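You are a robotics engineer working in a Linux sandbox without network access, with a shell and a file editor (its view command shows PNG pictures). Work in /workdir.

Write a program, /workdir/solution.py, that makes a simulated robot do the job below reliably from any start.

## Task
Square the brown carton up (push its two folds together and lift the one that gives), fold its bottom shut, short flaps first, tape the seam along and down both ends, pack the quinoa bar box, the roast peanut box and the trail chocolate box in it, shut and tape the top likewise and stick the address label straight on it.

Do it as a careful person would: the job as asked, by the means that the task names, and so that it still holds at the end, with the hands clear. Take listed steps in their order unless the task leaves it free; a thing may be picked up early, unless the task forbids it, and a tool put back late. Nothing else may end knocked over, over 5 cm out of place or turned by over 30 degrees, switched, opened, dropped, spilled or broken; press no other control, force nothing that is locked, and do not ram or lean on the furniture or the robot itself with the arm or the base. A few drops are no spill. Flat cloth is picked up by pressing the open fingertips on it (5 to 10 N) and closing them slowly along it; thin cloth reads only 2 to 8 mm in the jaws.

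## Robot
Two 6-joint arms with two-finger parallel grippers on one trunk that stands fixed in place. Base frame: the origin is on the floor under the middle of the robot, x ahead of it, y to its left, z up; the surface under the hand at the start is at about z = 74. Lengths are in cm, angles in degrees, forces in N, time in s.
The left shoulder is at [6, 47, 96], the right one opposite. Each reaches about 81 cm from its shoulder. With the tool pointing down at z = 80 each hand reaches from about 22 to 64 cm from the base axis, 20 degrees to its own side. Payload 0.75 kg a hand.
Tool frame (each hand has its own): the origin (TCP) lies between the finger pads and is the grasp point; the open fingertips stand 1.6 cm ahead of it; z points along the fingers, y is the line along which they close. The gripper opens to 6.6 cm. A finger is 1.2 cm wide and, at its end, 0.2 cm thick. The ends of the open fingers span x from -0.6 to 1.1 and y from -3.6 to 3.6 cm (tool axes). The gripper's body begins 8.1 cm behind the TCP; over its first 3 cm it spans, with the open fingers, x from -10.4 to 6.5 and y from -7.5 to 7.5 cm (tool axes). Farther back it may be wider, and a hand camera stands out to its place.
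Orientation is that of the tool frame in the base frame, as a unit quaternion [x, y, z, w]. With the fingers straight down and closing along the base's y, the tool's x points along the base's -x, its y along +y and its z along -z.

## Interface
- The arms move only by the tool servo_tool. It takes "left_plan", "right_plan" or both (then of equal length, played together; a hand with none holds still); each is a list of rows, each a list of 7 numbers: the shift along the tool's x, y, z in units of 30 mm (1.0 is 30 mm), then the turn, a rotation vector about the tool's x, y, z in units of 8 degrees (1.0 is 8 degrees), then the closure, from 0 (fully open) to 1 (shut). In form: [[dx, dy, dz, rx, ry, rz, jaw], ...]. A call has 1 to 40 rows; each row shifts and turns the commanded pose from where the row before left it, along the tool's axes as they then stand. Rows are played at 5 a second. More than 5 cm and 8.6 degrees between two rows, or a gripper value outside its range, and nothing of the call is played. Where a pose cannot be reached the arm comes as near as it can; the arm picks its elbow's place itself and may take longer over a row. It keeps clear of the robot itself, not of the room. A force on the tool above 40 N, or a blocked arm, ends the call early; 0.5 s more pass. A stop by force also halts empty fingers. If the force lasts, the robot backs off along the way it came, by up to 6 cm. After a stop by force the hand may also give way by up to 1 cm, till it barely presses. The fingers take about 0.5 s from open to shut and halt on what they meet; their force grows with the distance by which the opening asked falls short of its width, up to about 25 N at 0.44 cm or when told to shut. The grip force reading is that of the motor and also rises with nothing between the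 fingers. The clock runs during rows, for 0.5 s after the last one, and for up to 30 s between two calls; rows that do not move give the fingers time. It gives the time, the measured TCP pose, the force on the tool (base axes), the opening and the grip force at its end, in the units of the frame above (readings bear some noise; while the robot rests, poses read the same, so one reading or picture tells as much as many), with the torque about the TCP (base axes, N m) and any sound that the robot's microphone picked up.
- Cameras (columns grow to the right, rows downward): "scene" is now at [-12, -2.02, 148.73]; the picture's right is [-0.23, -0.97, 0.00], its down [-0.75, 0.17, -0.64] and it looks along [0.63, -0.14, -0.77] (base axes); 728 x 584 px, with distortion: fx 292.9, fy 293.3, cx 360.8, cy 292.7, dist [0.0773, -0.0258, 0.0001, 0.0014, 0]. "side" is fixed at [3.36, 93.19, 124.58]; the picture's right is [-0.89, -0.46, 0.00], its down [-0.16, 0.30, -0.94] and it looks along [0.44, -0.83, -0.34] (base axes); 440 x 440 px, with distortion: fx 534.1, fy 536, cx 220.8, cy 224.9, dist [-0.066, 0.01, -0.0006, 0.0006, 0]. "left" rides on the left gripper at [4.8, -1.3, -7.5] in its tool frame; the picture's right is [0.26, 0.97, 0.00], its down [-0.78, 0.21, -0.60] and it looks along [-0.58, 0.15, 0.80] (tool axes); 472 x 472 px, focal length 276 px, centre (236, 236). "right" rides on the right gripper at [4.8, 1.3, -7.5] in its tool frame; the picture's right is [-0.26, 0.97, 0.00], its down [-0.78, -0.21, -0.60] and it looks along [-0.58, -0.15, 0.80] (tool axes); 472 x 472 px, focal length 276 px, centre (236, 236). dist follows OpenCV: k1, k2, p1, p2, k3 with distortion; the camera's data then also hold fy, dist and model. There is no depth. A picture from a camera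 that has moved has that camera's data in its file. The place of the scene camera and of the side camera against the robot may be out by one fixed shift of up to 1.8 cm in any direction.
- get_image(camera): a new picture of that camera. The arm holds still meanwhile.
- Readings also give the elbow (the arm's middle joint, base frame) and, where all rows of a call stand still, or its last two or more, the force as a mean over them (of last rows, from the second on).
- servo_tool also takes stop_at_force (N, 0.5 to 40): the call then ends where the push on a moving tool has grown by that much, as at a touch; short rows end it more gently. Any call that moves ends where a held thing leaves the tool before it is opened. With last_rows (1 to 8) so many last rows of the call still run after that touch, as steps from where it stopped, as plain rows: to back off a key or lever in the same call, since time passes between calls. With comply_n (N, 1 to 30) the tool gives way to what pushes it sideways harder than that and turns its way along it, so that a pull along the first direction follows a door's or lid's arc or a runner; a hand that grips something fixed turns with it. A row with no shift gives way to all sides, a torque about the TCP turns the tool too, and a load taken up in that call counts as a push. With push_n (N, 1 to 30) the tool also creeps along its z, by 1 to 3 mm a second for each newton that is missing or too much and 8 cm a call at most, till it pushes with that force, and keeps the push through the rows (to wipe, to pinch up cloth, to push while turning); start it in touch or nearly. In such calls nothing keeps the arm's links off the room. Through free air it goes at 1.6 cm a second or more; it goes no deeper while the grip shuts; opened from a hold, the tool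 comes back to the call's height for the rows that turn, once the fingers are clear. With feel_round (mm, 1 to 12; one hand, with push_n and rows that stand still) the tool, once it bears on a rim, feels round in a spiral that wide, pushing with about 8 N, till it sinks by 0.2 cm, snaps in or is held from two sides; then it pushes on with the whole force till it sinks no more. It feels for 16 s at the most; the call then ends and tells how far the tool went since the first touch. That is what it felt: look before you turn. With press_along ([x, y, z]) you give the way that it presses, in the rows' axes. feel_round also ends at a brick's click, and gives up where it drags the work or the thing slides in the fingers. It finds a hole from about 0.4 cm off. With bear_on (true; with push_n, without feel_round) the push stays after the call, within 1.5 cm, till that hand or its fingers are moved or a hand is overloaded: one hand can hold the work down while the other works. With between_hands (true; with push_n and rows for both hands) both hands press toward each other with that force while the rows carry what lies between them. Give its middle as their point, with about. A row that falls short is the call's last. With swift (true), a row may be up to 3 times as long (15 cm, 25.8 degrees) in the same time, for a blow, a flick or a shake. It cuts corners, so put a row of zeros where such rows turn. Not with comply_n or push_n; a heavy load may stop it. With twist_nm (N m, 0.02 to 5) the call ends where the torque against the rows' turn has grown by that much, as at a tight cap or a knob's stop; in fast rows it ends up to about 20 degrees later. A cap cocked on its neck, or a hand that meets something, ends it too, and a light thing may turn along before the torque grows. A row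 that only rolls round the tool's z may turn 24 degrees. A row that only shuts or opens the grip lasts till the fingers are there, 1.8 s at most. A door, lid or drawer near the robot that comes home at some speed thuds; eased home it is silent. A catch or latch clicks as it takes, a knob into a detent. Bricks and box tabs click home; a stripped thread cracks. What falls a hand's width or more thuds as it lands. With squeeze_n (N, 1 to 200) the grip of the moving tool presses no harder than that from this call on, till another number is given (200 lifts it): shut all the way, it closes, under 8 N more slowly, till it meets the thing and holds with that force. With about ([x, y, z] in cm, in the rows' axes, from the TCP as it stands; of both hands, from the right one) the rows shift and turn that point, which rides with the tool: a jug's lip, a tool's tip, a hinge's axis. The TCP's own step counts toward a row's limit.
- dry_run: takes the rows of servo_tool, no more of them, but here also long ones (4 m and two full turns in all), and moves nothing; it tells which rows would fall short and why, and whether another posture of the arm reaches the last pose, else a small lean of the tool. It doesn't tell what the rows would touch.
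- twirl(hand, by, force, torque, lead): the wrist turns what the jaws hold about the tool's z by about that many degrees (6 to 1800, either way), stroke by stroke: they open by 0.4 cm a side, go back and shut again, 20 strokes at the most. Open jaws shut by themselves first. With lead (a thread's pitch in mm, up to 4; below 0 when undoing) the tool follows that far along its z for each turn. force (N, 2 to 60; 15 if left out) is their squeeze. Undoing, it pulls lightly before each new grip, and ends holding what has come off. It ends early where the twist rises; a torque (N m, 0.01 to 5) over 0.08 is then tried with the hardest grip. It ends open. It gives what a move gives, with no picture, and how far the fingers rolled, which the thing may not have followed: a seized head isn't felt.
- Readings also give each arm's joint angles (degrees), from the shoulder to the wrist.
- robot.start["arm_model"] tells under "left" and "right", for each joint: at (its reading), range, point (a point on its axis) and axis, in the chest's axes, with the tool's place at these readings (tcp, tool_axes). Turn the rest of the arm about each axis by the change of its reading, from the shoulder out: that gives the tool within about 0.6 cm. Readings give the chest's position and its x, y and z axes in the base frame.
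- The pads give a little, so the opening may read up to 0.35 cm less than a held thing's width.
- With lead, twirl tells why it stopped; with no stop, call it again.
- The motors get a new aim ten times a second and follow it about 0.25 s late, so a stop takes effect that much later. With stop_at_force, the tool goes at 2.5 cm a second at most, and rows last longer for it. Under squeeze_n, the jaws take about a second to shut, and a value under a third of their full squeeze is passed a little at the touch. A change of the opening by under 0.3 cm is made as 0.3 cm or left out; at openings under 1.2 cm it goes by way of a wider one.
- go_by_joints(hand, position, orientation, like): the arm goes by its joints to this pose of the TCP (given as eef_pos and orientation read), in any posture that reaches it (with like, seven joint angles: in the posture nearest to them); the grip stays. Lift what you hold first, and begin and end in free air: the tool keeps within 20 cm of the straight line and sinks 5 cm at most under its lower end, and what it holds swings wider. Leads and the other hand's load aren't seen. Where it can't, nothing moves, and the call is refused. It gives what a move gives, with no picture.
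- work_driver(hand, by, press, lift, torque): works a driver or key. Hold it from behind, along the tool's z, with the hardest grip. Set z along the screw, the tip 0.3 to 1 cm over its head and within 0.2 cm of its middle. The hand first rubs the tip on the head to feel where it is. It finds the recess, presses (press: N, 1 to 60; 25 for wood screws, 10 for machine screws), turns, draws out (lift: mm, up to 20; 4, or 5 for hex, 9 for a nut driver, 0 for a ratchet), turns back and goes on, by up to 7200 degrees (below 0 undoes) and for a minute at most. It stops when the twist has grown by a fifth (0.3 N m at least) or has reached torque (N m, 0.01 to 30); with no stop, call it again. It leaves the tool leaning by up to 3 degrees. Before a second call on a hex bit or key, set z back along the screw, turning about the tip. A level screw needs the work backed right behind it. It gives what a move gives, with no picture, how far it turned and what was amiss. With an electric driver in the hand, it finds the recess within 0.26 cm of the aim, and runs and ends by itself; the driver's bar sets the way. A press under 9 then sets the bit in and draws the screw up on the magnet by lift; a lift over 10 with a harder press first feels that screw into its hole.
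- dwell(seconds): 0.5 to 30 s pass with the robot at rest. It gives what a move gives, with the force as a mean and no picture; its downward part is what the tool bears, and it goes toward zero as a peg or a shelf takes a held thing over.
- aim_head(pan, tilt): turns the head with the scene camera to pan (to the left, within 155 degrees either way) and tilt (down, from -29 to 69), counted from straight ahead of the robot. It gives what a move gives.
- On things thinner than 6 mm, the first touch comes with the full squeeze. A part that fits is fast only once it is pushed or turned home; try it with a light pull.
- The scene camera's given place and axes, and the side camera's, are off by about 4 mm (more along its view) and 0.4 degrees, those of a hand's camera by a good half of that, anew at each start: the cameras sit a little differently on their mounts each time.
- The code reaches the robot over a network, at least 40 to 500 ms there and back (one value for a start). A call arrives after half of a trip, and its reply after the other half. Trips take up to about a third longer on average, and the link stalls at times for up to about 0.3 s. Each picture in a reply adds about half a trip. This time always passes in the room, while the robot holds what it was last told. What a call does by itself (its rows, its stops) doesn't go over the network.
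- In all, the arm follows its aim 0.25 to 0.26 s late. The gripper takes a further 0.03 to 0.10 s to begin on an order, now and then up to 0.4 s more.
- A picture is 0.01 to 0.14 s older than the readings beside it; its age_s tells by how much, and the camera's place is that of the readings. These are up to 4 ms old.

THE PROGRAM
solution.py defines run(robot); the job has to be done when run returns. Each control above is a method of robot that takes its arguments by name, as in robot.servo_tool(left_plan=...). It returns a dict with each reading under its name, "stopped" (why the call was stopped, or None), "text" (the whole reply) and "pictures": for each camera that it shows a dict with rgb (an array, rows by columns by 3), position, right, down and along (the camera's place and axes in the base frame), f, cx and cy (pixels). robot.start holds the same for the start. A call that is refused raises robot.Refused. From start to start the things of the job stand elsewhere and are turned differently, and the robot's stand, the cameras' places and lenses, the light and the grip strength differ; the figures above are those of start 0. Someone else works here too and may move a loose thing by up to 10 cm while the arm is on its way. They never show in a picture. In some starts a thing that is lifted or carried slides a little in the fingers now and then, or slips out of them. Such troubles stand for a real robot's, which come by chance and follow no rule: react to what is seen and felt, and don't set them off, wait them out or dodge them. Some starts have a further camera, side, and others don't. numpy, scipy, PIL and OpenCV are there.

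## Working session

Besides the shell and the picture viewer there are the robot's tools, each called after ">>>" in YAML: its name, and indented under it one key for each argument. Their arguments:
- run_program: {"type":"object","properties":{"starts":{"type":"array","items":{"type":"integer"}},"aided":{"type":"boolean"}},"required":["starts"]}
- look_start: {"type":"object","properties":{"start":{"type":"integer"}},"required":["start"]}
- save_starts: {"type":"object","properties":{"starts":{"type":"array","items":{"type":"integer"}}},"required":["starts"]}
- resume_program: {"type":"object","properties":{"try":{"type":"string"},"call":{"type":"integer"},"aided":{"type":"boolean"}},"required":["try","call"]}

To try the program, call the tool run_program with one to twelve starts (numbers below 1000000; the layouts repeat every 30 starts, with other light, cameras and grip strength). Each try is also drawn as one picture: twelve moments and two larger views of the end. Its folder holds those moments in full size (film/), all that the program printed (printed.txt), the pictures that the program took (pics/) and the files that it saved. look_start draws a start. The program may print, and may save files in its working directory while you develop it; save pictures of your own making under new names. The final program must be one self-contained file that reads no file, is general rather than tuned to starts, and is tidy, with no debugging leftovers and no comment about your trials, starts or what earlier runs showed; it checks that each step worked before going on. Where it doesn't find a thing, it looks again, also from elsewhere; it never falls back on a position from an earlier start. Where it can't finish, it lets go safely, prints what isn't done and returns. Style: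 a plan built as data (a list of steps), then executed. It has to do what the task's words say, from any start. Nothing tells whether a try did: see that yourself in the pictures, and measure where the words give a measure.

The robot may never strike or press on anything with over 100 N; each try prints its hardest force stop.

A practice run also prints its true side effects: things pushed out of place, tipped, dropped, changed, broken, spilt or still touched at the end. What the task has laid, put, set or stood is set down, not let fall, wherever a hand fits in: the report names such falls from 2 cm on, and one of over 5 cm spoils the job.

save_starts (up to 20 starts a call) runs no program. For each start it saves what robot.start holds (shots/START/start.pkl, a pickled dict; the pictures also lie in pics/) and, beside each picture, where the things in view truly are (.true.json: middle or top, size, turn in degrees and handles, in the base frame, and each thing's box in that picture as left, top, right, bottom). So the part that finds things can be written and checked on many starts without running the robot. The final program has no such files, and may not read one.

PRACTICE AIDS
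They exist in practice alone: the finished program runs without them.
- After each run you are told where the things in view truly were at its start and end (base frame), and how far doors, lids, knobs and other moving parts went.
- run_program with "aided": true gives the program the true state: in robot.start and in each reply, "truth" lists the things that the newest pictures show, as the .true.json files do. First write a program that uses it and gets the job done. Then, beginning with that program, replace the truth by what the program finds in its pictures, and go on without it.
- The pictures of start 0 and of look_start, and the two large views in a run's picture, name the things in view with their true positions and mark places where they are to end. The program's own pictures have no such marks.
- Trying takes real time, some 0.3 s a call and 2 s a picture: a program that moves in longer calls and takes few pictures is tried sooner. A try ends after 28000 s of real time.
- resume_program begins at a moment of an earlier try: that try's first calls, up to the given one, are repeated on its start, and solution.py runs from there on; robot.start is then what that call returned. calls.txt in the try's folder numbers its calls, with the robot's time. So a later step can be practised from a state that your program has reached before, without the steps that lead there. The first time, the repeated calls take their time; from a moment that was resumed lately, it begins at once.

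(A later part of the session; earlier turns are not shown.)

```bash
cd /workdir && sed -n 1,420p src/50_job.py
```

```text
# ---------------------------------------------------------------- the job

SURVEY = np.array([[0, -20, 152, 80, 38, -42], [18, -42, 152, -4, 26, 60], [58, -36, 162, -90, 30, 38],
                   [78, -4, 134, -62, 64, 96], [64, 0, 98, -20, 72, 70], [54, -16, 104, 4, 60, 72],
                   [50, -2, 106, 12, 56, 34], [50, 22, 60, -40, 74, -18]], float)
DOWN = frame(-Z, y=Y)
AJAR = 12       # least angle of the carton's walls at which a fingertip gets under the fold
END = LONG / 2 + CARD
TAPE_SPOTS = np.array([(-END, -2.8), (-END, -1), *[(along, 0.4) for along in range(-10, 11, 2)], (END, -1), (END, -2.8)])
SPOTS = {"folding": (9.5, (-13, -8.5)), "taping": (9.5, (-14.5, -12)), "rolling": (8, (-9, -8)), "packing": (7.5, (-3, 1))}


class Job:
    def __init__(self, robot):
        self.robot, self.body = robot, Body(robot)
        self.left, self.right = self.body.arms
        self.head = np.zeros(6)     # error of the scene camera
        self.corner = None          # near left corner of the table
        self.things = {}            # Blocks of what stands on the table, by name
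        self.carton = None          # the carton as last seen
        self.hoped = []             # where it may have been taken since
        self.flaps = np.zeros(8)    # the angles at which its flaps should rest
        self.home = None            # where the tape gun belongs
        self.gun_hold = None        # the gun's axes in the hand
        self.put_back = {}          # for each hand that carries something, how to set it down again
        self.attempt = 0

    # ------------------------------------------------------------ looking

    def look(self, arm=None):
        name = "scene" if arm is None else arm.side
        view = View(self.robot.get_image(camera=name)["pictures"][name], arm)
        return view.correct(self.head) if arm is None else view.correct(arm.mount, arm.zero)

    def seek(self, name, fit):
        """Find a thing with the scene camera; failing that, look again, and then from above with each hand."""
        for arm in (None, None, *self.body.arms):
            if arm is not None:
                self.body.go(arm, *self.route(arm, Pose(MIRROR[arm.side] @ vec(30, -26, 110), DOWN, OPEN)))
            found = fit(self.look(arm))
            if arm is not None:
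                self.withdraw(arm)
            if found is not None:
                return found
        raise Trouble(f"the {name} was not found")

    def on_table(self, view):
        return within(view, Block(self.corner + vec(21, -55, 2), 0, vec(42, 110, 4)))

    def find_box(self, name):
        """Look for one box; the others are noted where they show."""
        def fit(view):
            region = self.on_table(view) & ~within(view, self.things["gun"])
            boxes = {other: fit_box(view, other, region) for other in BOXES if other == name or other in self.things}
            self.things.update({other: box for other, box in boxes.items() if box is not None})
            return boxes[name]

        return self.seek(name, fit)

    def find_gun(self):
        self.things["gun"] = self.seek("tape gun", lambda view: fit_gun(view, self.on_table(view)))
        return self.things["gun"]

    def label_in(self, view):
        return fit_label(view, within(view, Block(self.corner + vec(26, -30, FEEDER[2]), 0, vec(30, 36, 0))))

    def find_label(self):
        label = self.seek("address label", self.label_in)
        self.things["label"], self.things["feeder"] = label, feeder_of(label)
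        return label

    def find_carton(self):
        guesses = [guess._replace(wall=wall, flaps=self.flaps) for guess in [self.carton] + self.hoped
                   for wall in ((2, 14, 24, 40, 60, 78, 90) if guess.lying else (guess.wall,))]

        def fit(view):
            for radius, spin in ((12, 24), (24, 72)):
                found, seen = fit_carton(view, guesses, radius, range(-spin, spin + 1, 4))
                if seen > 0.3:
                    return found
            return None

        self.carton, self.hoped = self.seek("carton", fit), []
        self.things["carton"] = self.carton._replace(flaps=self.flaps).block()
        return self.carton

    def find_flat(self):
        """Find the lying carton; gives its left fold, the direction to the other fold and the angle of its walls."""
        carton = self.find_carton()
        along = carton.axes[:, 0]
        return at_height(carton.middle - along * (LONG + WIDE * cos(carton.wall)) / 2, TABLE), yaw_of(along), carton.wall

    def find_seam(self):
        if not self.find_carton().upper.any():
            raise Trouble("the carton is not upright")
        return self.carton.seam

    def glance(self, view):
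        """Follow a slight shift of the shut carton while the hands are over it; tells whether it is still there."""
        found, seen = fit_carton(view, [self.carton._replace(flaps=np.where(self.carton.upper, 90, self.flaps))], 2, (-4, 0, 4))
        if seen > 0.3:
            self.carton = found
        return seen > 0.3

    def take_stock(self):
        self.corner = find_corner(self.look())
        self.home = self.find_gun()
        self.carton = Carton(self.corner + vec(17, -62, 0), np.column_stack([-Y, Z, -X]))
        self.find_carton()
        self.find_label()
        for name in BOXES:
            self.find_box(name)

    # ------------------------------------------------------------ moving about

    def retreat(self):
        """After a trouble: ease off, come clear, set down what is still held and withdraw."""
        body = self.body
        body.relax()
        body.move({arm: [arm.pose] for arm in body.arms}, free=False)
        loaded = [arm for arm in self.put_back if arm.opening > 1]
        for arm in body.arms:
            if arm not in loaded:
                arm.lever, gap = Z * TIP, max(arm.gap, 2.0)
                clear = shifted(backed(arm.pose, 3), Z, gap)
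                body.go(arm, Pose(gap=gap), Pose(), *[clear] * (reach(arm.side, [clear]) > 0), free=False)
                self.withdraw(arm)
        chores, self.put_back = [self.put_back[arm] for arm in loaded], {}
        for chore in chores:
            chore()

    def withdraw(self, *arms):
        """Lift the hands and take them out of the scene camera's way."""
        arms = arms or self.body.arms
        rests = {arm: Pose(MIRROR[arm.side] @ vec(30, -44 if arm is self.left else -62, 104), DOWN, OPEN) for arm in arms}
        arms = [arm for arm in arms if np.linalg.norm(arm.pose.p - rests[arm].p) > 3]
        if arms:
            self.body.move({arm: self.route(arm, rests[arm]) for arm in arms})

    def route(self, arm, pose, over=None):
        """Waypoints to a pose by way of a safe height."""
        over = self.ceiling() if over is None else over
        stops = [arm.pose, self.raised(arm, arm.pose, over), self.raised(arm, pose, over), pose]
        return [point for a, b in zip(stops, stops[1:]) for point in arm.leg(a, b)]

    def ceiling(self):
        return max([TABLE + 8] + [block.corners()[:, 2].max() for block in self.things.values()]) + 3

    @staticmethod
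    def raised(arm, pose, over):
        """The pose lifted till the hand is above a height; drawn in or tipped down if that is out of reach."""
        inward = unit(at_height(MIRROR[arm.side] @ SHOULDER - pose.p, 0))
        pivot = unit(np.cross(Z, pose.axes[:, 2]) + 1e-6)
        for tilt, pull in sorted(np.ndindex(5, 13), key=lambda change: 4 * change[0] + change[1]):
            high = Pose(pose.p + inward * pull, turn(pivot, 10 * tilt) @ pose.axes, pose.gap)
            high = shifted(high, Z * max(0.0, over - hand_points(high)[:, 2].min()))
            if reach(arm.side, [high]) > min(reach(arm.side, [pose]) - 1, 0):
                return high
        return pose

    def others(self, *names):
        return [block for name, block in self.things.items() if name not in names]

    def calibrate(self):
        self.robot.aim_head(pan=-12, tilt=47)
        self.withdraw()
        views = [self.look()]
        for k in range(len(SURVEY)):
            self.body.fly({arm: Pose(*forward(arm.side, SURVEY[(k + lead) % len(SURVEY)]), OPEN)
                           for arm, lead in ((self.left, 4), (self.right, 0))})
            views += [self.look(arm) for arm in self.body.arms]
        errors, agreeing, _ = solve_errors(views)
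        if agreeing < 300:
            raise Trouble("the cameras do not agree")
        for arm, row in zip(self.body.arms, errors):
            arm.mount, arm.zero = row[:6], row[6:]
        self.head = errors[2, :6]
        self.withdraw()

    # ------------------------------------------------------------ the small boxes

    def grip_for(self, name, pitches=(0, 12, -12, 24, -24)):
        """The most upright pose in which the left hand can take a box across its width, or None."""
        box = self.things[name]
        for pitch in pitches:
            for yaw in (wrap(box.yaw + 45, 180) - 45, wrap(box.yaw + 45, 180) + 135):
                grip = Pose(at_height(box.middle, box.middle[2] + box.size[2] / 2),
                            frame(heading(yaw, 90 - pitch), y=heading(yaw + 90)), OPEN)
                poses = [grip, backed(grip, 3), backed(grip, 6)]
                if reach("left", poses) > 3 and clearance(poses, self.others(name)) > 0.7:
                    return grip
        return None

    def slide_box(self, name, goal):
        """Draw a box over the table with two fingertips on its top."""
        box, options = self.things[name], []
        way = at_height(goal - box.middle, 0)
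        top = at_height(box.middle, TABLE + box.size[2]) - unit(way) * 0.5
        for arm in self.body.arms:
            for yaw in (box.yaw + 90, box.yaw - 90):
                for lean in (0, 15, -15, 30, -30, 42, -42):
                    pose = tip_pose(top, frame(heading(yaw, 90 - lean), y=heading(yaw + 90)), 4.0)
                    poses = [pose, backed(pose, 4), backed(pose, 8), shifted(pose, way), shifted(pose, way + 4 * Z)]
                    room = clearance(poses, self.others(name) + [TABLETOP])
                    options.append((min(room, 2) * 8 + min(reach(arm.side, poses) - 3, 0) * 20 - abs(lean) / 10, arm, pose))
        _, arm, pose = max(options, key=lambda option: option[0])
        self.body.go(arm, *self.route(arm, backed(pose, 8)), backed(pose, 2))
        self.body.go(arm, shifted(pose, -0.45 * Z), step=0.6)
        self.body.go(arm, shifted(pose, way * (1 + 0.6 / np.linalg.norm(way)) - 0.45 * Z), step=1.0, free=False)
        self.body.go(arm, shifted(arm.pose, Z), backed(arm.pose, 5), step=1.5, free=False)
        self.withdraw(arm)

    def take_box(self, name, *pitches):
        """Grip a box with the left hand and lift it a little."""
        arm = self.left
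        for _ in range(6):
            self.find_box(name)
            grip = self.grip_for(name, *pitches)
            if grip is None:
                self.slide_box(name, self.open_spot(name, *pitches))
                continue
            self.body.go(arm, *self.route(arm, backed(grip, 6)))
            view, box = self.look(arm), self.things[name]
            self.things[name] = box = fit_box(view, name, within(view, box._replace(size=box.size + vec(4, 4, 0)))) or box
            grip = self.grip_for(name, *pitches) or grip
            self.body.go(arm, backed(grip, 3.5), grip, step=1.0)
            self.body.go(arm, Pose(gap=0.0), squeeze_n=12)
            if abs(arm.opening - box.size[1]) < 0.6:
                self.put_back[arm] = partial(self.set_down, grip)
                self.body.go(arm, backed(grip, 4, 0.0), step=1.2, free=False)
                return grip
            self.body.go(arm, Pose(gap=OPEN), Pose(), backed(grip, 6), free=False)
            self.withdraw(arm)
        raise Trouble(f"the {name} could not be picked up")

    def set_down(self, pose):
        """Stand the box in the left hand on the table."""
        arm = self.left
        self.body.go(arm, *self.route(arm, shifted(pose, 2 * Z, 0.0), self.ceiling() + 2))
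        self.body.go(arm, pose._replace(gap=0.0), step=0.6)
        self.put_back.pop(arm, None)
        self.body.go(arm, Pose(gap=OPEN), free=False)
        self.body.go(arm, backed(pose, 5, OPEN))
        self.withdraw(arm)

    def open_spot(self, name, *pitches):
        """The nearest free place to which a box can be slid so that the left hand can take it."""
        box = self.things[name]
        spots = [box.middle + far * heading(yaw) for far in (4, 6, 8, 11, 14, 18) for yaw in (135, 160, 110, 180, 90, 60, 0, -135)]
        try:
            for spot in spots:
                way = np.linspace(box.corners(), box.corners() + spot - box.middle, 6)[1:].reshape(-1, 3)
                self.things[name] = box._replace(middle=spot - 1.5 * unit(spot - box.middle))
                if spot[0] > self.corner[0] + 5 and min(b.distance(way).min() for b in self.others(name)) > 0.3 and self.grip_for(name, *pitches):
                    return spot
        finally:
            self.things[name] = box
        raise Trouble(f"the {name} is out of reach")

    def set_aside(self, name, place):
        """Clear the work area: put a box by the table's left edge."""
        grip, arm, box = self.take_box(name), self.left, self.things[name]
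        spin = turn(Z, wrap(-90 - yaw_of(np.cross(grip.axes[:, 1], Z))))
        middle = at_height(self.corner + vec(5 + 9.5 * place, -7.5, 0), box.middle[2])
        self.set_down(Pose(middle + spin @ (grip.p - box.middle), spin @ grip.axes))
        if np.linalg.norm(self.find_box(name).middle - middle) > 5:
            raise Trouble(f"the {name} is still in the way")

    def pack(self, name, along, floor):
        """Set a box down crosswise in the carton, so far along the seam and so high above the table."""
        body, arm = self.body, self.left
        rim, yaw = self.find_seam()
        if self.attempt and self.is_packed(name):
            return
        grip, box = self.take_box(name, (12,)), self.things[name]
        spin = turn(Z, wrap(yaw - 90 - yaw_of(grip.axes[:, 0])))
        middle = at_height(rim + heading(yaw) * along + heading(yaw + 90) * 1.3, TABLE + floor + box.size[2] / 2)
        down = Pose(middle + spin @ (grip.p - box.middle), spin @ grip.axes, 0.0)
        over = shifted(down, Z * (rim[2] + 5 - down.p[2]))
        body.go(arm, *self.route(arm, over, self.ceiling() + 1))
        body.go(arm, shifted(down, 3 * Z), step=1.2)
        body.go(arm, shifted(down, 0.2 * Z), step=0.6, free=False)
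        del self.things[name], self.put_back[arm]
        body.go(arm, Pose(gap=box.size[1] + 0.6), Pose(), free=False)
        body.go(arm, shifted(down, 3 * Z, arm.gap), over._replace(gap=arm.gap), step=1.5, free=False)
        if not self.is_packed(name):
            raise Trouble(f"the {name} is not in the carton")

    def is_packed(self, name):
        """Look into the carton from above with the left hand."""
        arm, (rim, yaw) = self.left, self.carton.seam
        over = Pose(rim + 5 * Z + 1.3 * heading(yaw + 90), frame(heading(yaw + 90, 78), y=heading(yaw + 180)), arm.gap)
        if np.linalg.norm(arm.pose.p - over.p) > 5:
            self.body.go(arm, *self.route(arm, over))
        view = self.look(arm)
        self.withdraw(arm)
        contents = Block(at_height(rim, TABLE + 4), yaw, vec(LONG, WIDE, 8))
        packed = cover(view, np.cumsum(tinted(view.rgb, BOXES[name][1]), 1), contents.corners()) > 8
        if packed:
            self.things.pop(name, None)
        return packed

    # ------------------------------------------------------------ squaring the carton

    def flat_spot(self):
        return vec(self.corner[0] + 8, min(self.corner[1] - 30.5, -0.5), TABLE)

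    def draw_flat(self):
        """Slide the flat carton to where both hands reach its folds."""
        body, goal = self.body, self.flat_spot()

        def press(arm, fold, yaw, up=0.0, push=np.zeros(3)):
            axes, gap = (frame(heading(-82, 45), x=-Z), 0.0) if arm is self.left else (frame(-Z, y=-heading(yaw)), OPEN)
            return tip_pose(fold + heading(yaw) * spots[arm] + Z * (1.2 + up), axes, gap, push)

        for _ in range(5):
            fold, yaw, angle = self.find_flat()
            if angle > AJAR or np.linalg.norm(fold - goal) < 2.5 and abs(yaw + 90) < 6:
                return
            spots = {self.left: 2, self.right: 29}
            if reach("left", [press(self.left, fold, yaw, up) for up in (0, 5)]) < 2 or clearance([press(self.left, fold, yaw)], self.others("carton")) < 1:
                spots = {self.right: 19}
            body.move({arm: self.route(arm, press(arm, fold, yaw, 2)) for arm in spots})
            body.move({arm: [press(arm, fold, yaw), press(arm, fold, yaw, 0, -6 * Z)] for arm in spots}, step=0.6)
            body.insist({arm: [press(arm, fold + (goal - fold) * t, yaw - (yaw + 90) * t, 0, -6 * Z) for t in (0.3, 0.7, 1, 1)] for arm in spots},
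                        normal=Z, step=1.5, swing=3)
            body.relax()
            body.move({arm: [press(arm, goal, -90), press(arm, goal, -90, 5)] for arm in spots}, step=1.5, free=False)
            self.withdraw()
        raise Trouble("the flat carton could not be moved into place")

    def meet_folds(self, stop, lift, along):
        """Bring the hands down beside the two folds and move them in."""
        beside = {self.left: shifted(stop, -2.2 * along), self.right: shifted(lift, 2.2 * along)}
        self.body.move({arm: self.route(arm, shifted(pose, 2 * Z)) for arm, pose in beside.items()})
        self.body.move({arm: [beside[arm], beside[arm]._replace(push=pose.push * Z), pose._replace(push=pose.push * Z), pose]
                        for arm, pose in zip(beside, (stop, lift))}, step=0.55)

    def open_flat(self):
        """Push the folds together and lift the right one.  Sliding on the table sets each fingertip's edge on its crease."""
        body, left, right = self.body, self.left, self.right
        fold, yaw, angle = self.find_flat()
        along = heading(yaw)
        if angle > AJAR:
            return

        def stop(force):
            return tip_pose(fold - 0.1 * along + 0.2 * Z, frame(heading(yaw, 45), y=-Z), 0.0, force * along - 4 * Z)

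        def lift(angle, force, down=0.0):
            return tip_pose(fold + along * (LONG + 0.3 + WIDE * cos(angle)) + Z * WIDE * sin(angle),
                            frame(heading(yaw + 180, 45), x=-Z), OPEN, -along * force - Z * down)

        def play(*stages):
            body.move({left: [stop(force) for _, force in stages], right: [lift(*stage) for stage in stages]}, step=0.7, free=False)

        self.meet_folds(stop(8), lift(max(angle, 2), 9, 3), along)
        play((10, 9), (16, 16), (24, 20))
        play((32, 12), (40, 8), (58, 6))
        body.wait(6)
        play((45, 4), (30, 0))
        body.move({left: [shifted(stop(0), Z - 3 * along)], right: [shifted(lift(25, 0), 3 * along)]}, step=1.0, free=False)
        self.withdraw()

    def square_up(self):
        """Raise the right fold well past square and hold it there, so that the tube stays square."""
        body, left, right = self.body, self.left, self.right
        fold, yaw, start = self.find_flat()
        along = heading(yaw)
        if start < AJAR:
            raise Trouble("the carton has not opened")

        def stop(force):
            return tip_pose(fold - 0.3 * along + 0.55 * Z, frame(heading(yaw, 45), x=-Z), OPEN, force * (along - 0.6 * Z))

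        def lift(angle, force=0.0, down=0.0):
            """One finger's pad bears on the fold and the other fingertip on the upper wall."""
            axes, slope = frame(heading(yaw + 180, 74), y=-along), max(angle, 74)
            corner = fold + along * (LONG + CARD * sin(angle) + WIDE * cos(angle)) + Z * (2 * CARD + WIDE * sin(angle))
            pad = corner - OPEN * cos(74) * (Z + along * cos(slope) / sin(slope))
            return tip_pose(pad + axes[:, 1] * OPEN / 2, axes, OPEN, -along * force - Z * down)

        self.meet_folds(stop(4), shifted(lift(start), 0.3 * Z), along)
        rise = [(angle, 5, max(angle - 55, 0) / 4) for angle in range(int(start) + 8, 81, 8)] + [(86, 3, 16)]
        body.move({left: [stop(4)], right: [lift(*stage) for stage in rise]}, step=1.0, free=False)
        body.wait(4)
        body.go(left, shifted(stop(0), Z - 5 * along), shifted(stop(0), 12 * Z - 16 * along), free=False)
        body.go(right, *[lift(*stage) for stage in ((95, 3, 16), (105, 2, 12), (115, 1, 9), (125, 0, 7), (135, 0, 6))], step=1.0, free=False)
        body.wait(10)
        body.go(right, *[lift(angle, 0, max(angle - 100, 0) / 6) for angle in range(125, 84, -10)], backed(lift(85), 4), step=1.0, free=False)
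        self.things["carton"] = Block(fold + along * 11 + Z * 7.7, yaw, vec(22.7, 25, 15.4))
        self.withdraw()
        if self.find_carton().wall < 72:
            raise Trouble("the carton does not stay square")

    # ------------------------------------------------------------ carrying the carton

    def bearing(self, arm, stations, face, spot):
        """The best way for a hand to bear on a wall at every station, as a pose in the carton's axes."""
        blocks, options = self.others("carton") + [TABLETOP, TRUNK], []
        half = abs(face) @ vec(LONG, WIDE, DEEP) / 2 + CARD
        for phase in range(0, 360, 30):
            across = turn(face, phase) @ Z
            for tilt in (12, 24, 36):
                for flip in (1, -1):
                    axes = frame(across * sin(tilt) - face * cos(tilt), x=flip * across)
                    grip = tip_pose(spot + face * (half + 0.6 * sin(tilt)), axes, 0.0)
                    poses = [place.holds(backed(grip, 3)) for place in (stations[0], stations[-1])]
                    poses[1:1] = [place.holds(grip) for place in stations]
                    joints = np.array([inverse(arm.side, *pose[:2]) for pose in poses])
                    room = min((joints - LOWEST).min(), (HIGHEST - joints).min(), 12)
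                    if room > 0 and abs(np.diff(joints, axis=0)).max() < 45:
                        travel = abs(np.diff(joints, axis=0)).max()
                        options.append((room + 6 * min(clearance(poses, blocks), 2.5) - travel / 4 - tilt / 6, grip))
        if not options:
            raise Trouble(f"the {arm.side} hand cannot follow the carton")
        return max(options, key=lambda option: option[0])[1]

    def carry(self, stations, spot):
```

```bash
cd /workdir && sed -n 420,763p src/50_job.py
```

```text
    def carry(self, stations, spot):
        """Hold the carton between the hands by its long walls and take it through stations."""
        side, squeeze = Y * np.sign(stations[0].axes[1, 1]), 9
        faces = {self.left: side, self.right: -side}
        grips = {arm: self.bearing(arm, stations, face, spot) for arm, face in faces.items()}

        def at(place, force=0.0, off=0.0):
            return {arm: place.holds(shifted(grip, faces[arm] * off)._replace(push=-faces[arm] * force))
                    for arm, grip in grips.items()}

        def play(*stages, **options):
            self.body.move({arm: [stage[arm] for stage in stages] for arm in grips}, **options)

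        self.hoped = stations[-1:]
        self.body.move({arm: self.route(arm, pose) for arm, pose in at(stations[0], off=3).items()})
        play(at(stations[0]), at(stations[0], squeeze), step=0.7)
        play(*[at(place, squeeze) for place in stations[1:]], step=1.2, swing=4, free=False)
        play(at(stations[-1]), at(stations[-1], off=3), step=0.8, free=False)
        self.check_turned(stations[-1])

    def check_turned(self, goal):
        self.things["carton"] = goal.block()
        self.withdraw()
        if self.find_carton().axes[2] @ goal.axes[2] < 0.7:
            raise Trouble("the carton has not turned")

    def stand_up(self):
        """Take the lying tube by its upper bottom flap and turn it so that its bottom is up."""
        body, arm, carton = self.body, self.right, self.find_carton()
        if not carton.lying:
            return
        stations = carton.way_to(self.spot("folding"), turn(Z, -90))
        grip = Pose(heading(carton.wall) * WIDE / 2 + vec(0, CARD / 2, DEEP / 2 + FLAP - 2.2), frame(-Z, x=X) @ turn(Y, -18), 0.0)
        first, *poses = [place.holds(grip) for place in stations[:1] + stations[3:]]
        first = first._replace(axes=turn(carton.axes[:, 0], -18) @ first.axes)      # pitched, so that the hand clears the trunk
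        body.go(arm, *self.route(arm, backed(first, 5, OPEN)))
        body.go(arm, first._replace(gap=OPEN), step=1.0)
        body.go(arm, Pose(gap=0.0), squeeze_n=20)
        self.hoped = stations[-1:]
        body.go(arm, *poses, step=1.0, swing=3, free=False)
        body.go(arm, Pose(gap=OPEN), free=False)
        body.go(arm, backed(poses[-1], 5, OPEN))
        self.check_turned(stations[-1])

    def turn_over(self):
        """Roll the carton onto an end wall and from there onto its taped bottom."""
        carton = self.find_carton()
        near = -np.sign(carton.axes[1, 1])
        upright = turn(Z, -8) @ np.diag([-near, -near, 1.0])
        if carton.axes[2, 2] > 0.7:
            self.carry(carton.way_to(self.spot("rolling"), turn(heading(82), 90) @ upright), near * 6 * X - 1.5 * Z)
        if self.carton.axes[2, 2] > -0.7:
            self.carry(self.carton.way_to(self.spot("packing"), turn(heading(82), 180) @ upright), -3.8 * Z)

    def spot(self, work):
        """Where the carton stands for a kind of work, by the table's front edge."""
        ahead, (near, far) = SPOTS[work]
        return vec(self.corner[0] + ahead, np.interp(self.corner[0], [27, 32.5], [near, far]), 0)

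    # ------------------------------------------------------------ flaps

    def upper_flaps(self, short):
        """The numbers of two upper flaps, left and right."""
        carton = self.carton
        leftward = np.array([-Y, Y, X, -X]) @ carton.axes.T @ heading(carton.seam[1] - (0 if short else 90))
        return carton.upper.argmax() + np.array([leftward.argmax(), leftward.argmin()])

    def check_flaps(self, short, angles, slack):
        """See that the flaps on the left and on the right have not stopped short of given angles."""
        numbers, before = self.upper_flaps(short), self.flaps.copy()
        self.flaps[numbers] = angles
        seen = self.find_carton().flaps[numbers]
        if ((abs(seen - angles) > slack) & (abs(seen - before[numbers]) < abs(angles - before[numbers]))).any() and self.attempt < 2:
            self.flaps = before
            raise Trouble("a flap has sprung back")

    def swing(self, spot, seam, slack):
        """Take the carton by a long flap and set it on a spot with its seam in a given direction."""
        body, arm, (rim, yaw) = self.body, self.right, self.find_seam()
        spot, (left, right) = at_height(self.spot(spot), rim[2]), self.flaps[self.upper_flaps(False)]
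        side, angle, gap = ("right", right, OPEN) if right < 25 else ("left", left, 3.0)

        def arrived(rim, yaw):
            return np.linalg.norm(rim - spot) < slack and abs(yaw - seam) < 3.5 * slack

        def way(flip, skew):
            return [flap_pinch(side, rim + (spot - rim) * t, yaw + (seam - yaw) * t, angle, flip, 0, skew) for t in np.linspace(0, 1, 7)]

        def room(style):
            return min(reach("right", [backed(pose, back) for pose in way(*style) for back in (0, 5)]), 6) - abs(style[1]) / 10

        if arrived(rim, yaw) or self.carton.flaps[self.upper_flaps(False)].min() > 70:
            return
        poses = way(*max(product((1, -1), range(-30, 31, 10)), key=room))
        body.go(arm, *self.route(arm, backed(poses[0], 5, gap)))
        body.go(arm, poses[0]._replace(gap=gap), step=1.2)
        body.go(arm, Pose(gap=0.0), squeeze_n=14)
        self.hoped = [self.carton._replace(middle=spot, axes=turn(Z, seam - yaw) @ self.carton.axes)]
        body.go(arm, *[shifted(pose, 0.8 * Z) for pose in poses], poses[-1], step=1.2, swing=4, free=False)
        body.go(arm, Pose(gap=gap), free=False)
        body.go(arm, backed(poses[-1], 5, gap))
        self.withdraw(arm)
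        if not arrived(*self.find_seam()):
            raise Trouble("the carton did not come along")

    def bend(self, left, right):
        """Pinch each long flap at a first angle, hold it at a second till it sets and let go at a third."""
        body, (rim, yaw) = self.body, self.find_seam()
        angles = {self.left: left, self.right: right}

        def pinch(arm, stage, style, gap=0.0, back=0.0):
            return backed(flap_pinch(arm.side, rim, yaw, np.interp(stage, [0, 1, 2], angles[arm]), *style), back, gap)

        def room(arm, style):
            return reach(arm.side, [pinch(arm, stage, style, back=4.5 * (stage in (0, 2))) for stage in np.linspace(0, 2, 25)])

        def play(stages, gap=0.0, back=0.0, **options):
            body.move({arm: [pinch(arm, stage, styles[arm], gap, back) for stage in stages] for arm in body.arms}, **options)

        staggers = [{arm: max(((1, along), (-1, along)), key=lambda style: room(arm, style)) for arm, along in zip(body.arms, stagger)}
                    for stagger in ((7, -1), (-1, 7))]
        styles = max(staggers, key=lambda option: min(room(arm, option[arm]) for arm in body.arms))
        body.move({arm: self.route(arm, pinch(arm, 0, styles[arm], OPEN, 4.5)) for arm in body.arms})
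        play([0], OPEN, step=1.2)
        play([0], squeeze_n=200)
        play(np.linspace(0, 1, 9), step=0.8, swing=3, free=False)
        body.wait(10)
        play(np.linspace(1, 2, 4), step=0.8, swing=3, free=False)
        play([2], OPEN, free=False)
        play([2], OPEN, 4.5, step=1.5)
        self.withdraw()
        self.check_flaps(False, (left[2], right[2]), 20)

    def face_flaps(self, short, astride=None):
        """Bring the hands beside two opposite flaps; gives a function that turns {arm: stages of flap_press} into paths."""
        rim, yaw = self.find_seam()
        presses = {arm: flap_press(arm.side, rim, yaw, short, arm is astride) for arm in self.body.arms}
        self.body.move({arm: self.route(arm, press(0, 0, 3)) for arm, press in presses.items()})
        return lambda stages: {arm: [presses[arm](*stage) for stage in way] for arm, way in stages.items()}

    def break_crease(self, paths, folding, last, backing, stance):
        """Fold one flap to an angle against the other hand; stance gives that hand's stage for a share of the thrust."""
        for angle in range(10, last + 1, 10):
            folding.strain[0] *= np.interp(angle, [50, 70], [1, 0])      # the soft waist would shoot ahead as the flap gives
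            self.body.insist(paths({folding: [(angle,)], backing: [stance(max(cos(angle), 0))]}), step=0.8, swing=4)
            if folding.lag @ unit(folding.goal.push) > 2.2:
                raise Trouble("a flap is stuck")

    def fold_upright(self, paths, folding, last, backing, radius):
        """Fold one flap while the other hand backs the carton at a distance above the opposite crease."""
        self.body.move(paths({folding: [(0, 0, 2), (0, 0, 2), (0, 0)], backing: [(0, 0, 2), (0, 0, 2, radius), (0, 0, 0, radius)]}), step=0.8)
        self.break_crease(paths, folding, last, backing, lambda share: (0, share, 0, radius))

    def free_short(self):
        """After a failed try, splay the long flaps: one that leans inward stops the short ones with its ends."""
        if self.attempt % 2:
            self.swing("packing", 174, 3.5)
            self.bend((0, -24, -10), (0, -24, -10))

    def fold_short(self, side, radius):
        """Break the crease of one short flap; the other hand backs the carton so far above its rim."""
        body = self.body
        folding, backing = body.arms if side == "left" else body.arms[::-1]
        paths = self.face_flaps(True)
        self.fold_upright(paths, folding, 110, backing, radius)
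        body.wait(10)
        body.relax()
        body.move(paths({folding: [(98, 0.4), (60, 0), (60, 0, 2)],
                         backing: [(0, 0.2, 0, radius), (0, 0, 0, radius), (0, 0, 2, radius)]}), step=0.8, free=False)
        self.withdraw()
        self.check_flaps(True, (66 * (side == "left"), 66), 30)

    def set_short(self):
        """Hold both short flaps well down in the carton, so that they spring back to level."""
        body, paths = self.body, self.face_flaps(True)
        body.move(paths({arm: [(30, 0, 2), (60, 0, 2), (60, 0)] for arm in body.arms}), step=1.0)
        body.insist(paths({arm: [(angle, min(1, (angle - 60) / 25)) for angle in np.linspace(60, 145, 9)[1:]] for arm in body.arms}), step=0.8)
        body.wait(12)
        body.relax()
        body.move(paths({arm: [(angle, 0) for angle in range(135, 94, -10)] + [(90, 0, 2)] for arm in body.arms}), step=0.8, free=False)
        self.withdraw()
        self.check_flaps(True, (88, 88), 14)

    def fold_long(self):
        """Fold one long flap, which presses the short ones level, then the other; hold both till they set."""
        body = self.body
        first, second = body.arms if self.attempt % 2 else body.arms[::-1]
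        paths = self.face_flaps(False, first)
        self.fold_upright(paths, first, 90, second, 3.0)
        body.relax()
        body.move(paths({first: [(90, 1.8)], second: [(0, 0, 1.5, 3.0), (0, 0, 1.5), (0, 0)]}), step=0.8, free=False)
        self.break_crease(paths, second, 90, first, lambda share: (90, 1.8, 0, None, share))
        body.relax()
        body.move(paths({arm: [(90, 1.4)] for arm in body.arms}), free=False)
        body.wait(12)
        body.move(paths({arm: [(90, 0), (75, 0), (60, 0), (50, 0, 0.5), (50, 0, 2.5)] for arm in body.arms}), step=0.8, free=False)
        self.withdraw()
        self.check_flaps(False, (53, 53), 17)

    # ------------------------------------------------------------ taping

    @staticmethod
    def gun_grip(gun):
        return Pose(gun.middle + gun.axes @ GUN_GRIP, frame(heading(gun.yaw, 52), y=-gun.axes[:, 1]), OPEN)

    def gun_lift(self, gun):
        """Joint angles with the gun just above a place, and high above it."""
        low = shifted(self.gun_grip(gun), 2.5 * Z)
        q = inverse("right", *low[:2])
        return q, np.r_[inverse("right", low.p + vec(-5, 0, 20), low.axes)[:3], q[3:]]

    def gun_approach(self, gun):
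        """Joint angles with the open hand high above the gun, and just behind its handle."""
        q = inverse("right", *backed(self.gun_grip(gun), 7)[:2])
        return np.r_[self.gun_lift(gun)[1][:3], q[3:]], q

    def fetch_gun(self):
        """Bring a stray gun home: let it hang from the end of its handle, then lay it down on its proper side."""
        body, arm, gun, home = self.body, self.right, self.things["gun"], self.home
        blocks = self.others("gun") + [TABLETOP, TRUNK, Block(gun.middle + gun.axes[:, 0] * 4, gun.yaw, vec(11, 12, 6))]
        options = []
        for along, lean, tilt, flip in product((-12.5, -10), range(-50, 51, 10), (0, 15, -15), (1, -1)):
            axes = turn(gun.axes[:, 0], tilt) @ frame(heading(gun.yaw, 90 - lean), y=flip * gun.axes[:, 1])
            grip = Pose(at_height(gun.middle + gun.axes @ vec(along, -1.75 * self.gun_side, 0), 76.8), axes, OPEN)
            poses = [grip, backed(grip, 5), shifted(grip, 8 * Z)]
            room = min(reach("right", poses), 6) + 4 * min(clearance(poses, blocks), 1)
            options.append((room - abs(tilt) / 8 - abs(lean) / 30 - along / 2 - flip * self.gun_side / 2, grip, along, flip))
        _, grip, along, flip = max(options, key=lambda option: option[0])
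        length, end = 15.35 - along, at_height(home.middle + home.axes @ vec(along, -1.75, 0), TABLE)

        def lay(ahead, up, lean=35):
            return Pose(end + home.axes[:, 0] * ahead + Z * up, frame(heading(home.yaw, 90 - lean), y=flip * self.gun_side * home.axes[:, 1]), 0.0)

        body.go(arm, *self.route(arm, backed(grip, 5)))
        body.go(arm, grip, step=1.0)
        body.go(arm, Pose(gap=0.0), squeeze_n=15)
        high = self.raised(arm, shifted(grip, 8 * Z, 0.0), TABLE + length + 1)
        body.go(arm, shifted(grip, 8 * Z, 0.0), *arm.leg(shifted(grip, 8 * Z), high), step=1.5, free=False)
        body.go(arm, *arm.leg(high, lay(0, length + 3, 0)), lay(16, length + 3), step=2, swing=5)
        body.go(arm, *[lay(16 - length * sin(a), length * cos(a) + 2.9 * sin(a) - 0.3) for a in range(0, 37, 6)], step=0.8)
        body.go(arm, lay(0, 2.8), step=1.0, free=False)
        body.go(arm, Pose(gap=OPEN), Pose(), backed(lay(0, 2.8), 6, OPEN), free=False)
        self.withdraw(arm)

    def take_gun(self):
        body, arm, gun = self.body, self.right, self.find_gun()
        body.go(arm, *arm.through(self.gun_approach(gun)[0]))
        view = self.look(arm)
        gun = fit_gun(view, within(view, gun._replace(size=gun.size + vec(20, 20, 0)))) or gun
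        grip = self.gun_grip(gun)
        body.go(arm, *arm.through(self.gun_approach(gun)[1]))
        body.go(arm, grip, step=1.0)
        body.go(arm, Pose(gap=0.0), squeeze_n=200)
        if abs(arm.opening - 2.2) > 0.5:
            raise Trouble("the tape gun is not in the hand")
        self.put_back[arm] = self.put_gun
        self.gun_hold = grip.axes.T @ gun.axes @ turn(Y, 10)        # it tips till its handle meets the palm
        arm.lever = self.gun_hold @ (ROLLER - GUN_GRIP)
        body.go(arm, *arm.through(*self.gun_lift(gun)), step=1.5, free=False)

    def put_gun(self):
        body, arm, grip = self.body, self.right, self.gun_grip(self.home)
        low = self.carton.seam[0][2] + 8 - (arm.pose.p + arm.pose.axes @ arm.lever)[2]
        if low > 1:
            body.go(arm, shifted(arm.pose, low * Z), step=1.5)
        body.go(arm, *arm.through(self.gun_lift(self.home)[1]))
        body.go(arm, *arm.through(self.gun_lift(self.home)[0]), step=2)
        body.go(arm, grip._replace(gap=0.0), step=0.5, free=False)
        arm.lever = Z * TIP
        self.put_back.pop(arm, None)
        body.go(arm, grip._replace(gap=0.0), Pose(gap=OPEN), Pose(), backed(grip, 7), step=1.5, free=False)
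        body.go(arm, *arm.through(self.gun_approach(self.home)[0]))
        self.things["gun"] = self.home
        self.withdraw(arm)

    def tape(self):
        """Tape the seam and down both ends; the left hand holds the flaps and the carton down."""
        body, left = self.body, self.left
        rim, yaw = self.find_seam()
        body.go(left, *self.route(left, straddle(rim, yaw, 6), rim[2] + 7))
        body.go(left, straddle(rim, yaw, 3.5, 4), straddle(rim, yaw, 0, 10), straddle(rim, yaw, 0, 19), step=0.7)
        if not self.glance(self.look()) or left.lag[2] < -1.5:
            raise Trouble("the flaps are not held shut")
        self.take_gun()
        run = TapeRun(self)
        run.far_half()
        body.go(left, straddle(rim, yaw), straddle(rim, yaw, 3), steady(rim, yaw, 3), steady(rim, yaw), steady(rim, yaw, 0, 19), step=1.0, free=False)
        run.near_half()
        body.go(left, steady(rim, yaw), steady(rim, yaw, 4), free=False)
        self.withdraw(left)
        self.put_gun()

    def check_tape(self):
        """Look at the seam and at the near end, and with the right hand at the far end."""
        self.flaps[self.carton.upper] = 90
        arm, (rim, yaw) = self.right, self.find_seam()
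        way, across = heading(yaw), heading(yaw + 90)
        spots = rim + TAPE_SPOTS @ [way, Z]
        near = taped(self.look(), spots[2:], across)
        self.body.go(arm, *self.route(arm, Pose(rim - 18 * way + 3 * Z, frame(-Z + 0.25 * X, x=-way), OPEN)))
        far = taped(self.look(arm), spots[:2], across)
        self.withdraw(arm)
        if not (near.all() and far.all()):
            raise Trouble("the tape has gaps")

    # ------------------------------------------------------------ the label

    def stick_label(self):
        """Peel the label off its feeder and lay it along the seam; the right hand holds it while the left lets go, then smooths it."""
        body, left, right = self.body, self.left, self.right
        (rim, seam), label = self.find_seam(), self.find_label()
        patch = Block(rim + heading(seam - 90) * 3.1 + 0.45 * Z, seam - 180, LABEL)

        def room(skew):
            grips = [label_grip(where, skew, up, 3.0) for where in (label, patch) for up in (0, 4, 11)]
            poses = grips + [backed(grip, 4) for grip in grips[::3]]
            return min(reach("left", poses) / 3, clearance(poses[:3] + poses[6:7], self.others("label", "feeder")), 1.8) - abs(skew) / 100

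        def press(along, force=0.0, up=0.0):
            return tip_pose(patch.middle + patch.axes[:, 0] * along + Z * (0.2 + up), frame(heading(seam, 70), x=-Z), 4.0, -Z * force)

        def dabs(*places):
            return [press(along, force, up) for along in places for force, up in ((0, 0.7), (0, 0), (8, 0), (8, 0), (0, 0))]

        skew = max(range(-20, 75, 3), key=room)
        body.go(left, *self.route(left, backed(label_grip(label, skew, 0, 3.0), 4)))
        body.go(left, label_grip(label, skew, 0, 3.0), step=0.8)
        body.go(left, Pose(gap=0.0), squeeze_n=200)
        body.go(left, *[label_grip(label, skew, up) for up in (1, 2, 3, 4, 5, 6.5, 11)], step=0.6, swing=3, free=False)
        body.go(left, *left.leg(left.pose, label_grip(patch, skew, 10)), step=2)
        if self.label_in(self.look()):
            raise Trouble("the label has stayed on its feeder")
        body.go(left, *[label_grip(patch, skew, up) for up in (6.5, 5, 4)], step=0.6, swing=3)
        body.go(left, *[label_grip(patch, skew, up) for up in (3, 2, 1, 0.2)], step=0.4, swing=3, free=False)
        body.go(right, *self.route(right, press(4.9, 0, 3)))
        body.go(right, *dabs(4.9, 3.5, 2.1, 0.7)[:-1], step=0.6)
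        loose, out = label_grip(patch, skew, 0.5, 1.2), 3 * heading(seam)
        body.go(left, loose, Pose(), free=False)
        body.go(left, shifted(loose, out), step=0.4, free=False)
        body.go(left, shifted(backed(loose, 5), 2 * Z + out), free=False)
        body.go(right, press(0.7), press(0.7, 0, 0.7), *dabs(-0.7, -2.1, -3.5, -4.9), press(-4.9, 0, 3), step=0.6, free=False)
        self.withdraw()
        if not printed_on(self.look(), patch):
            raise Trouble("the label is not on the carton")
```

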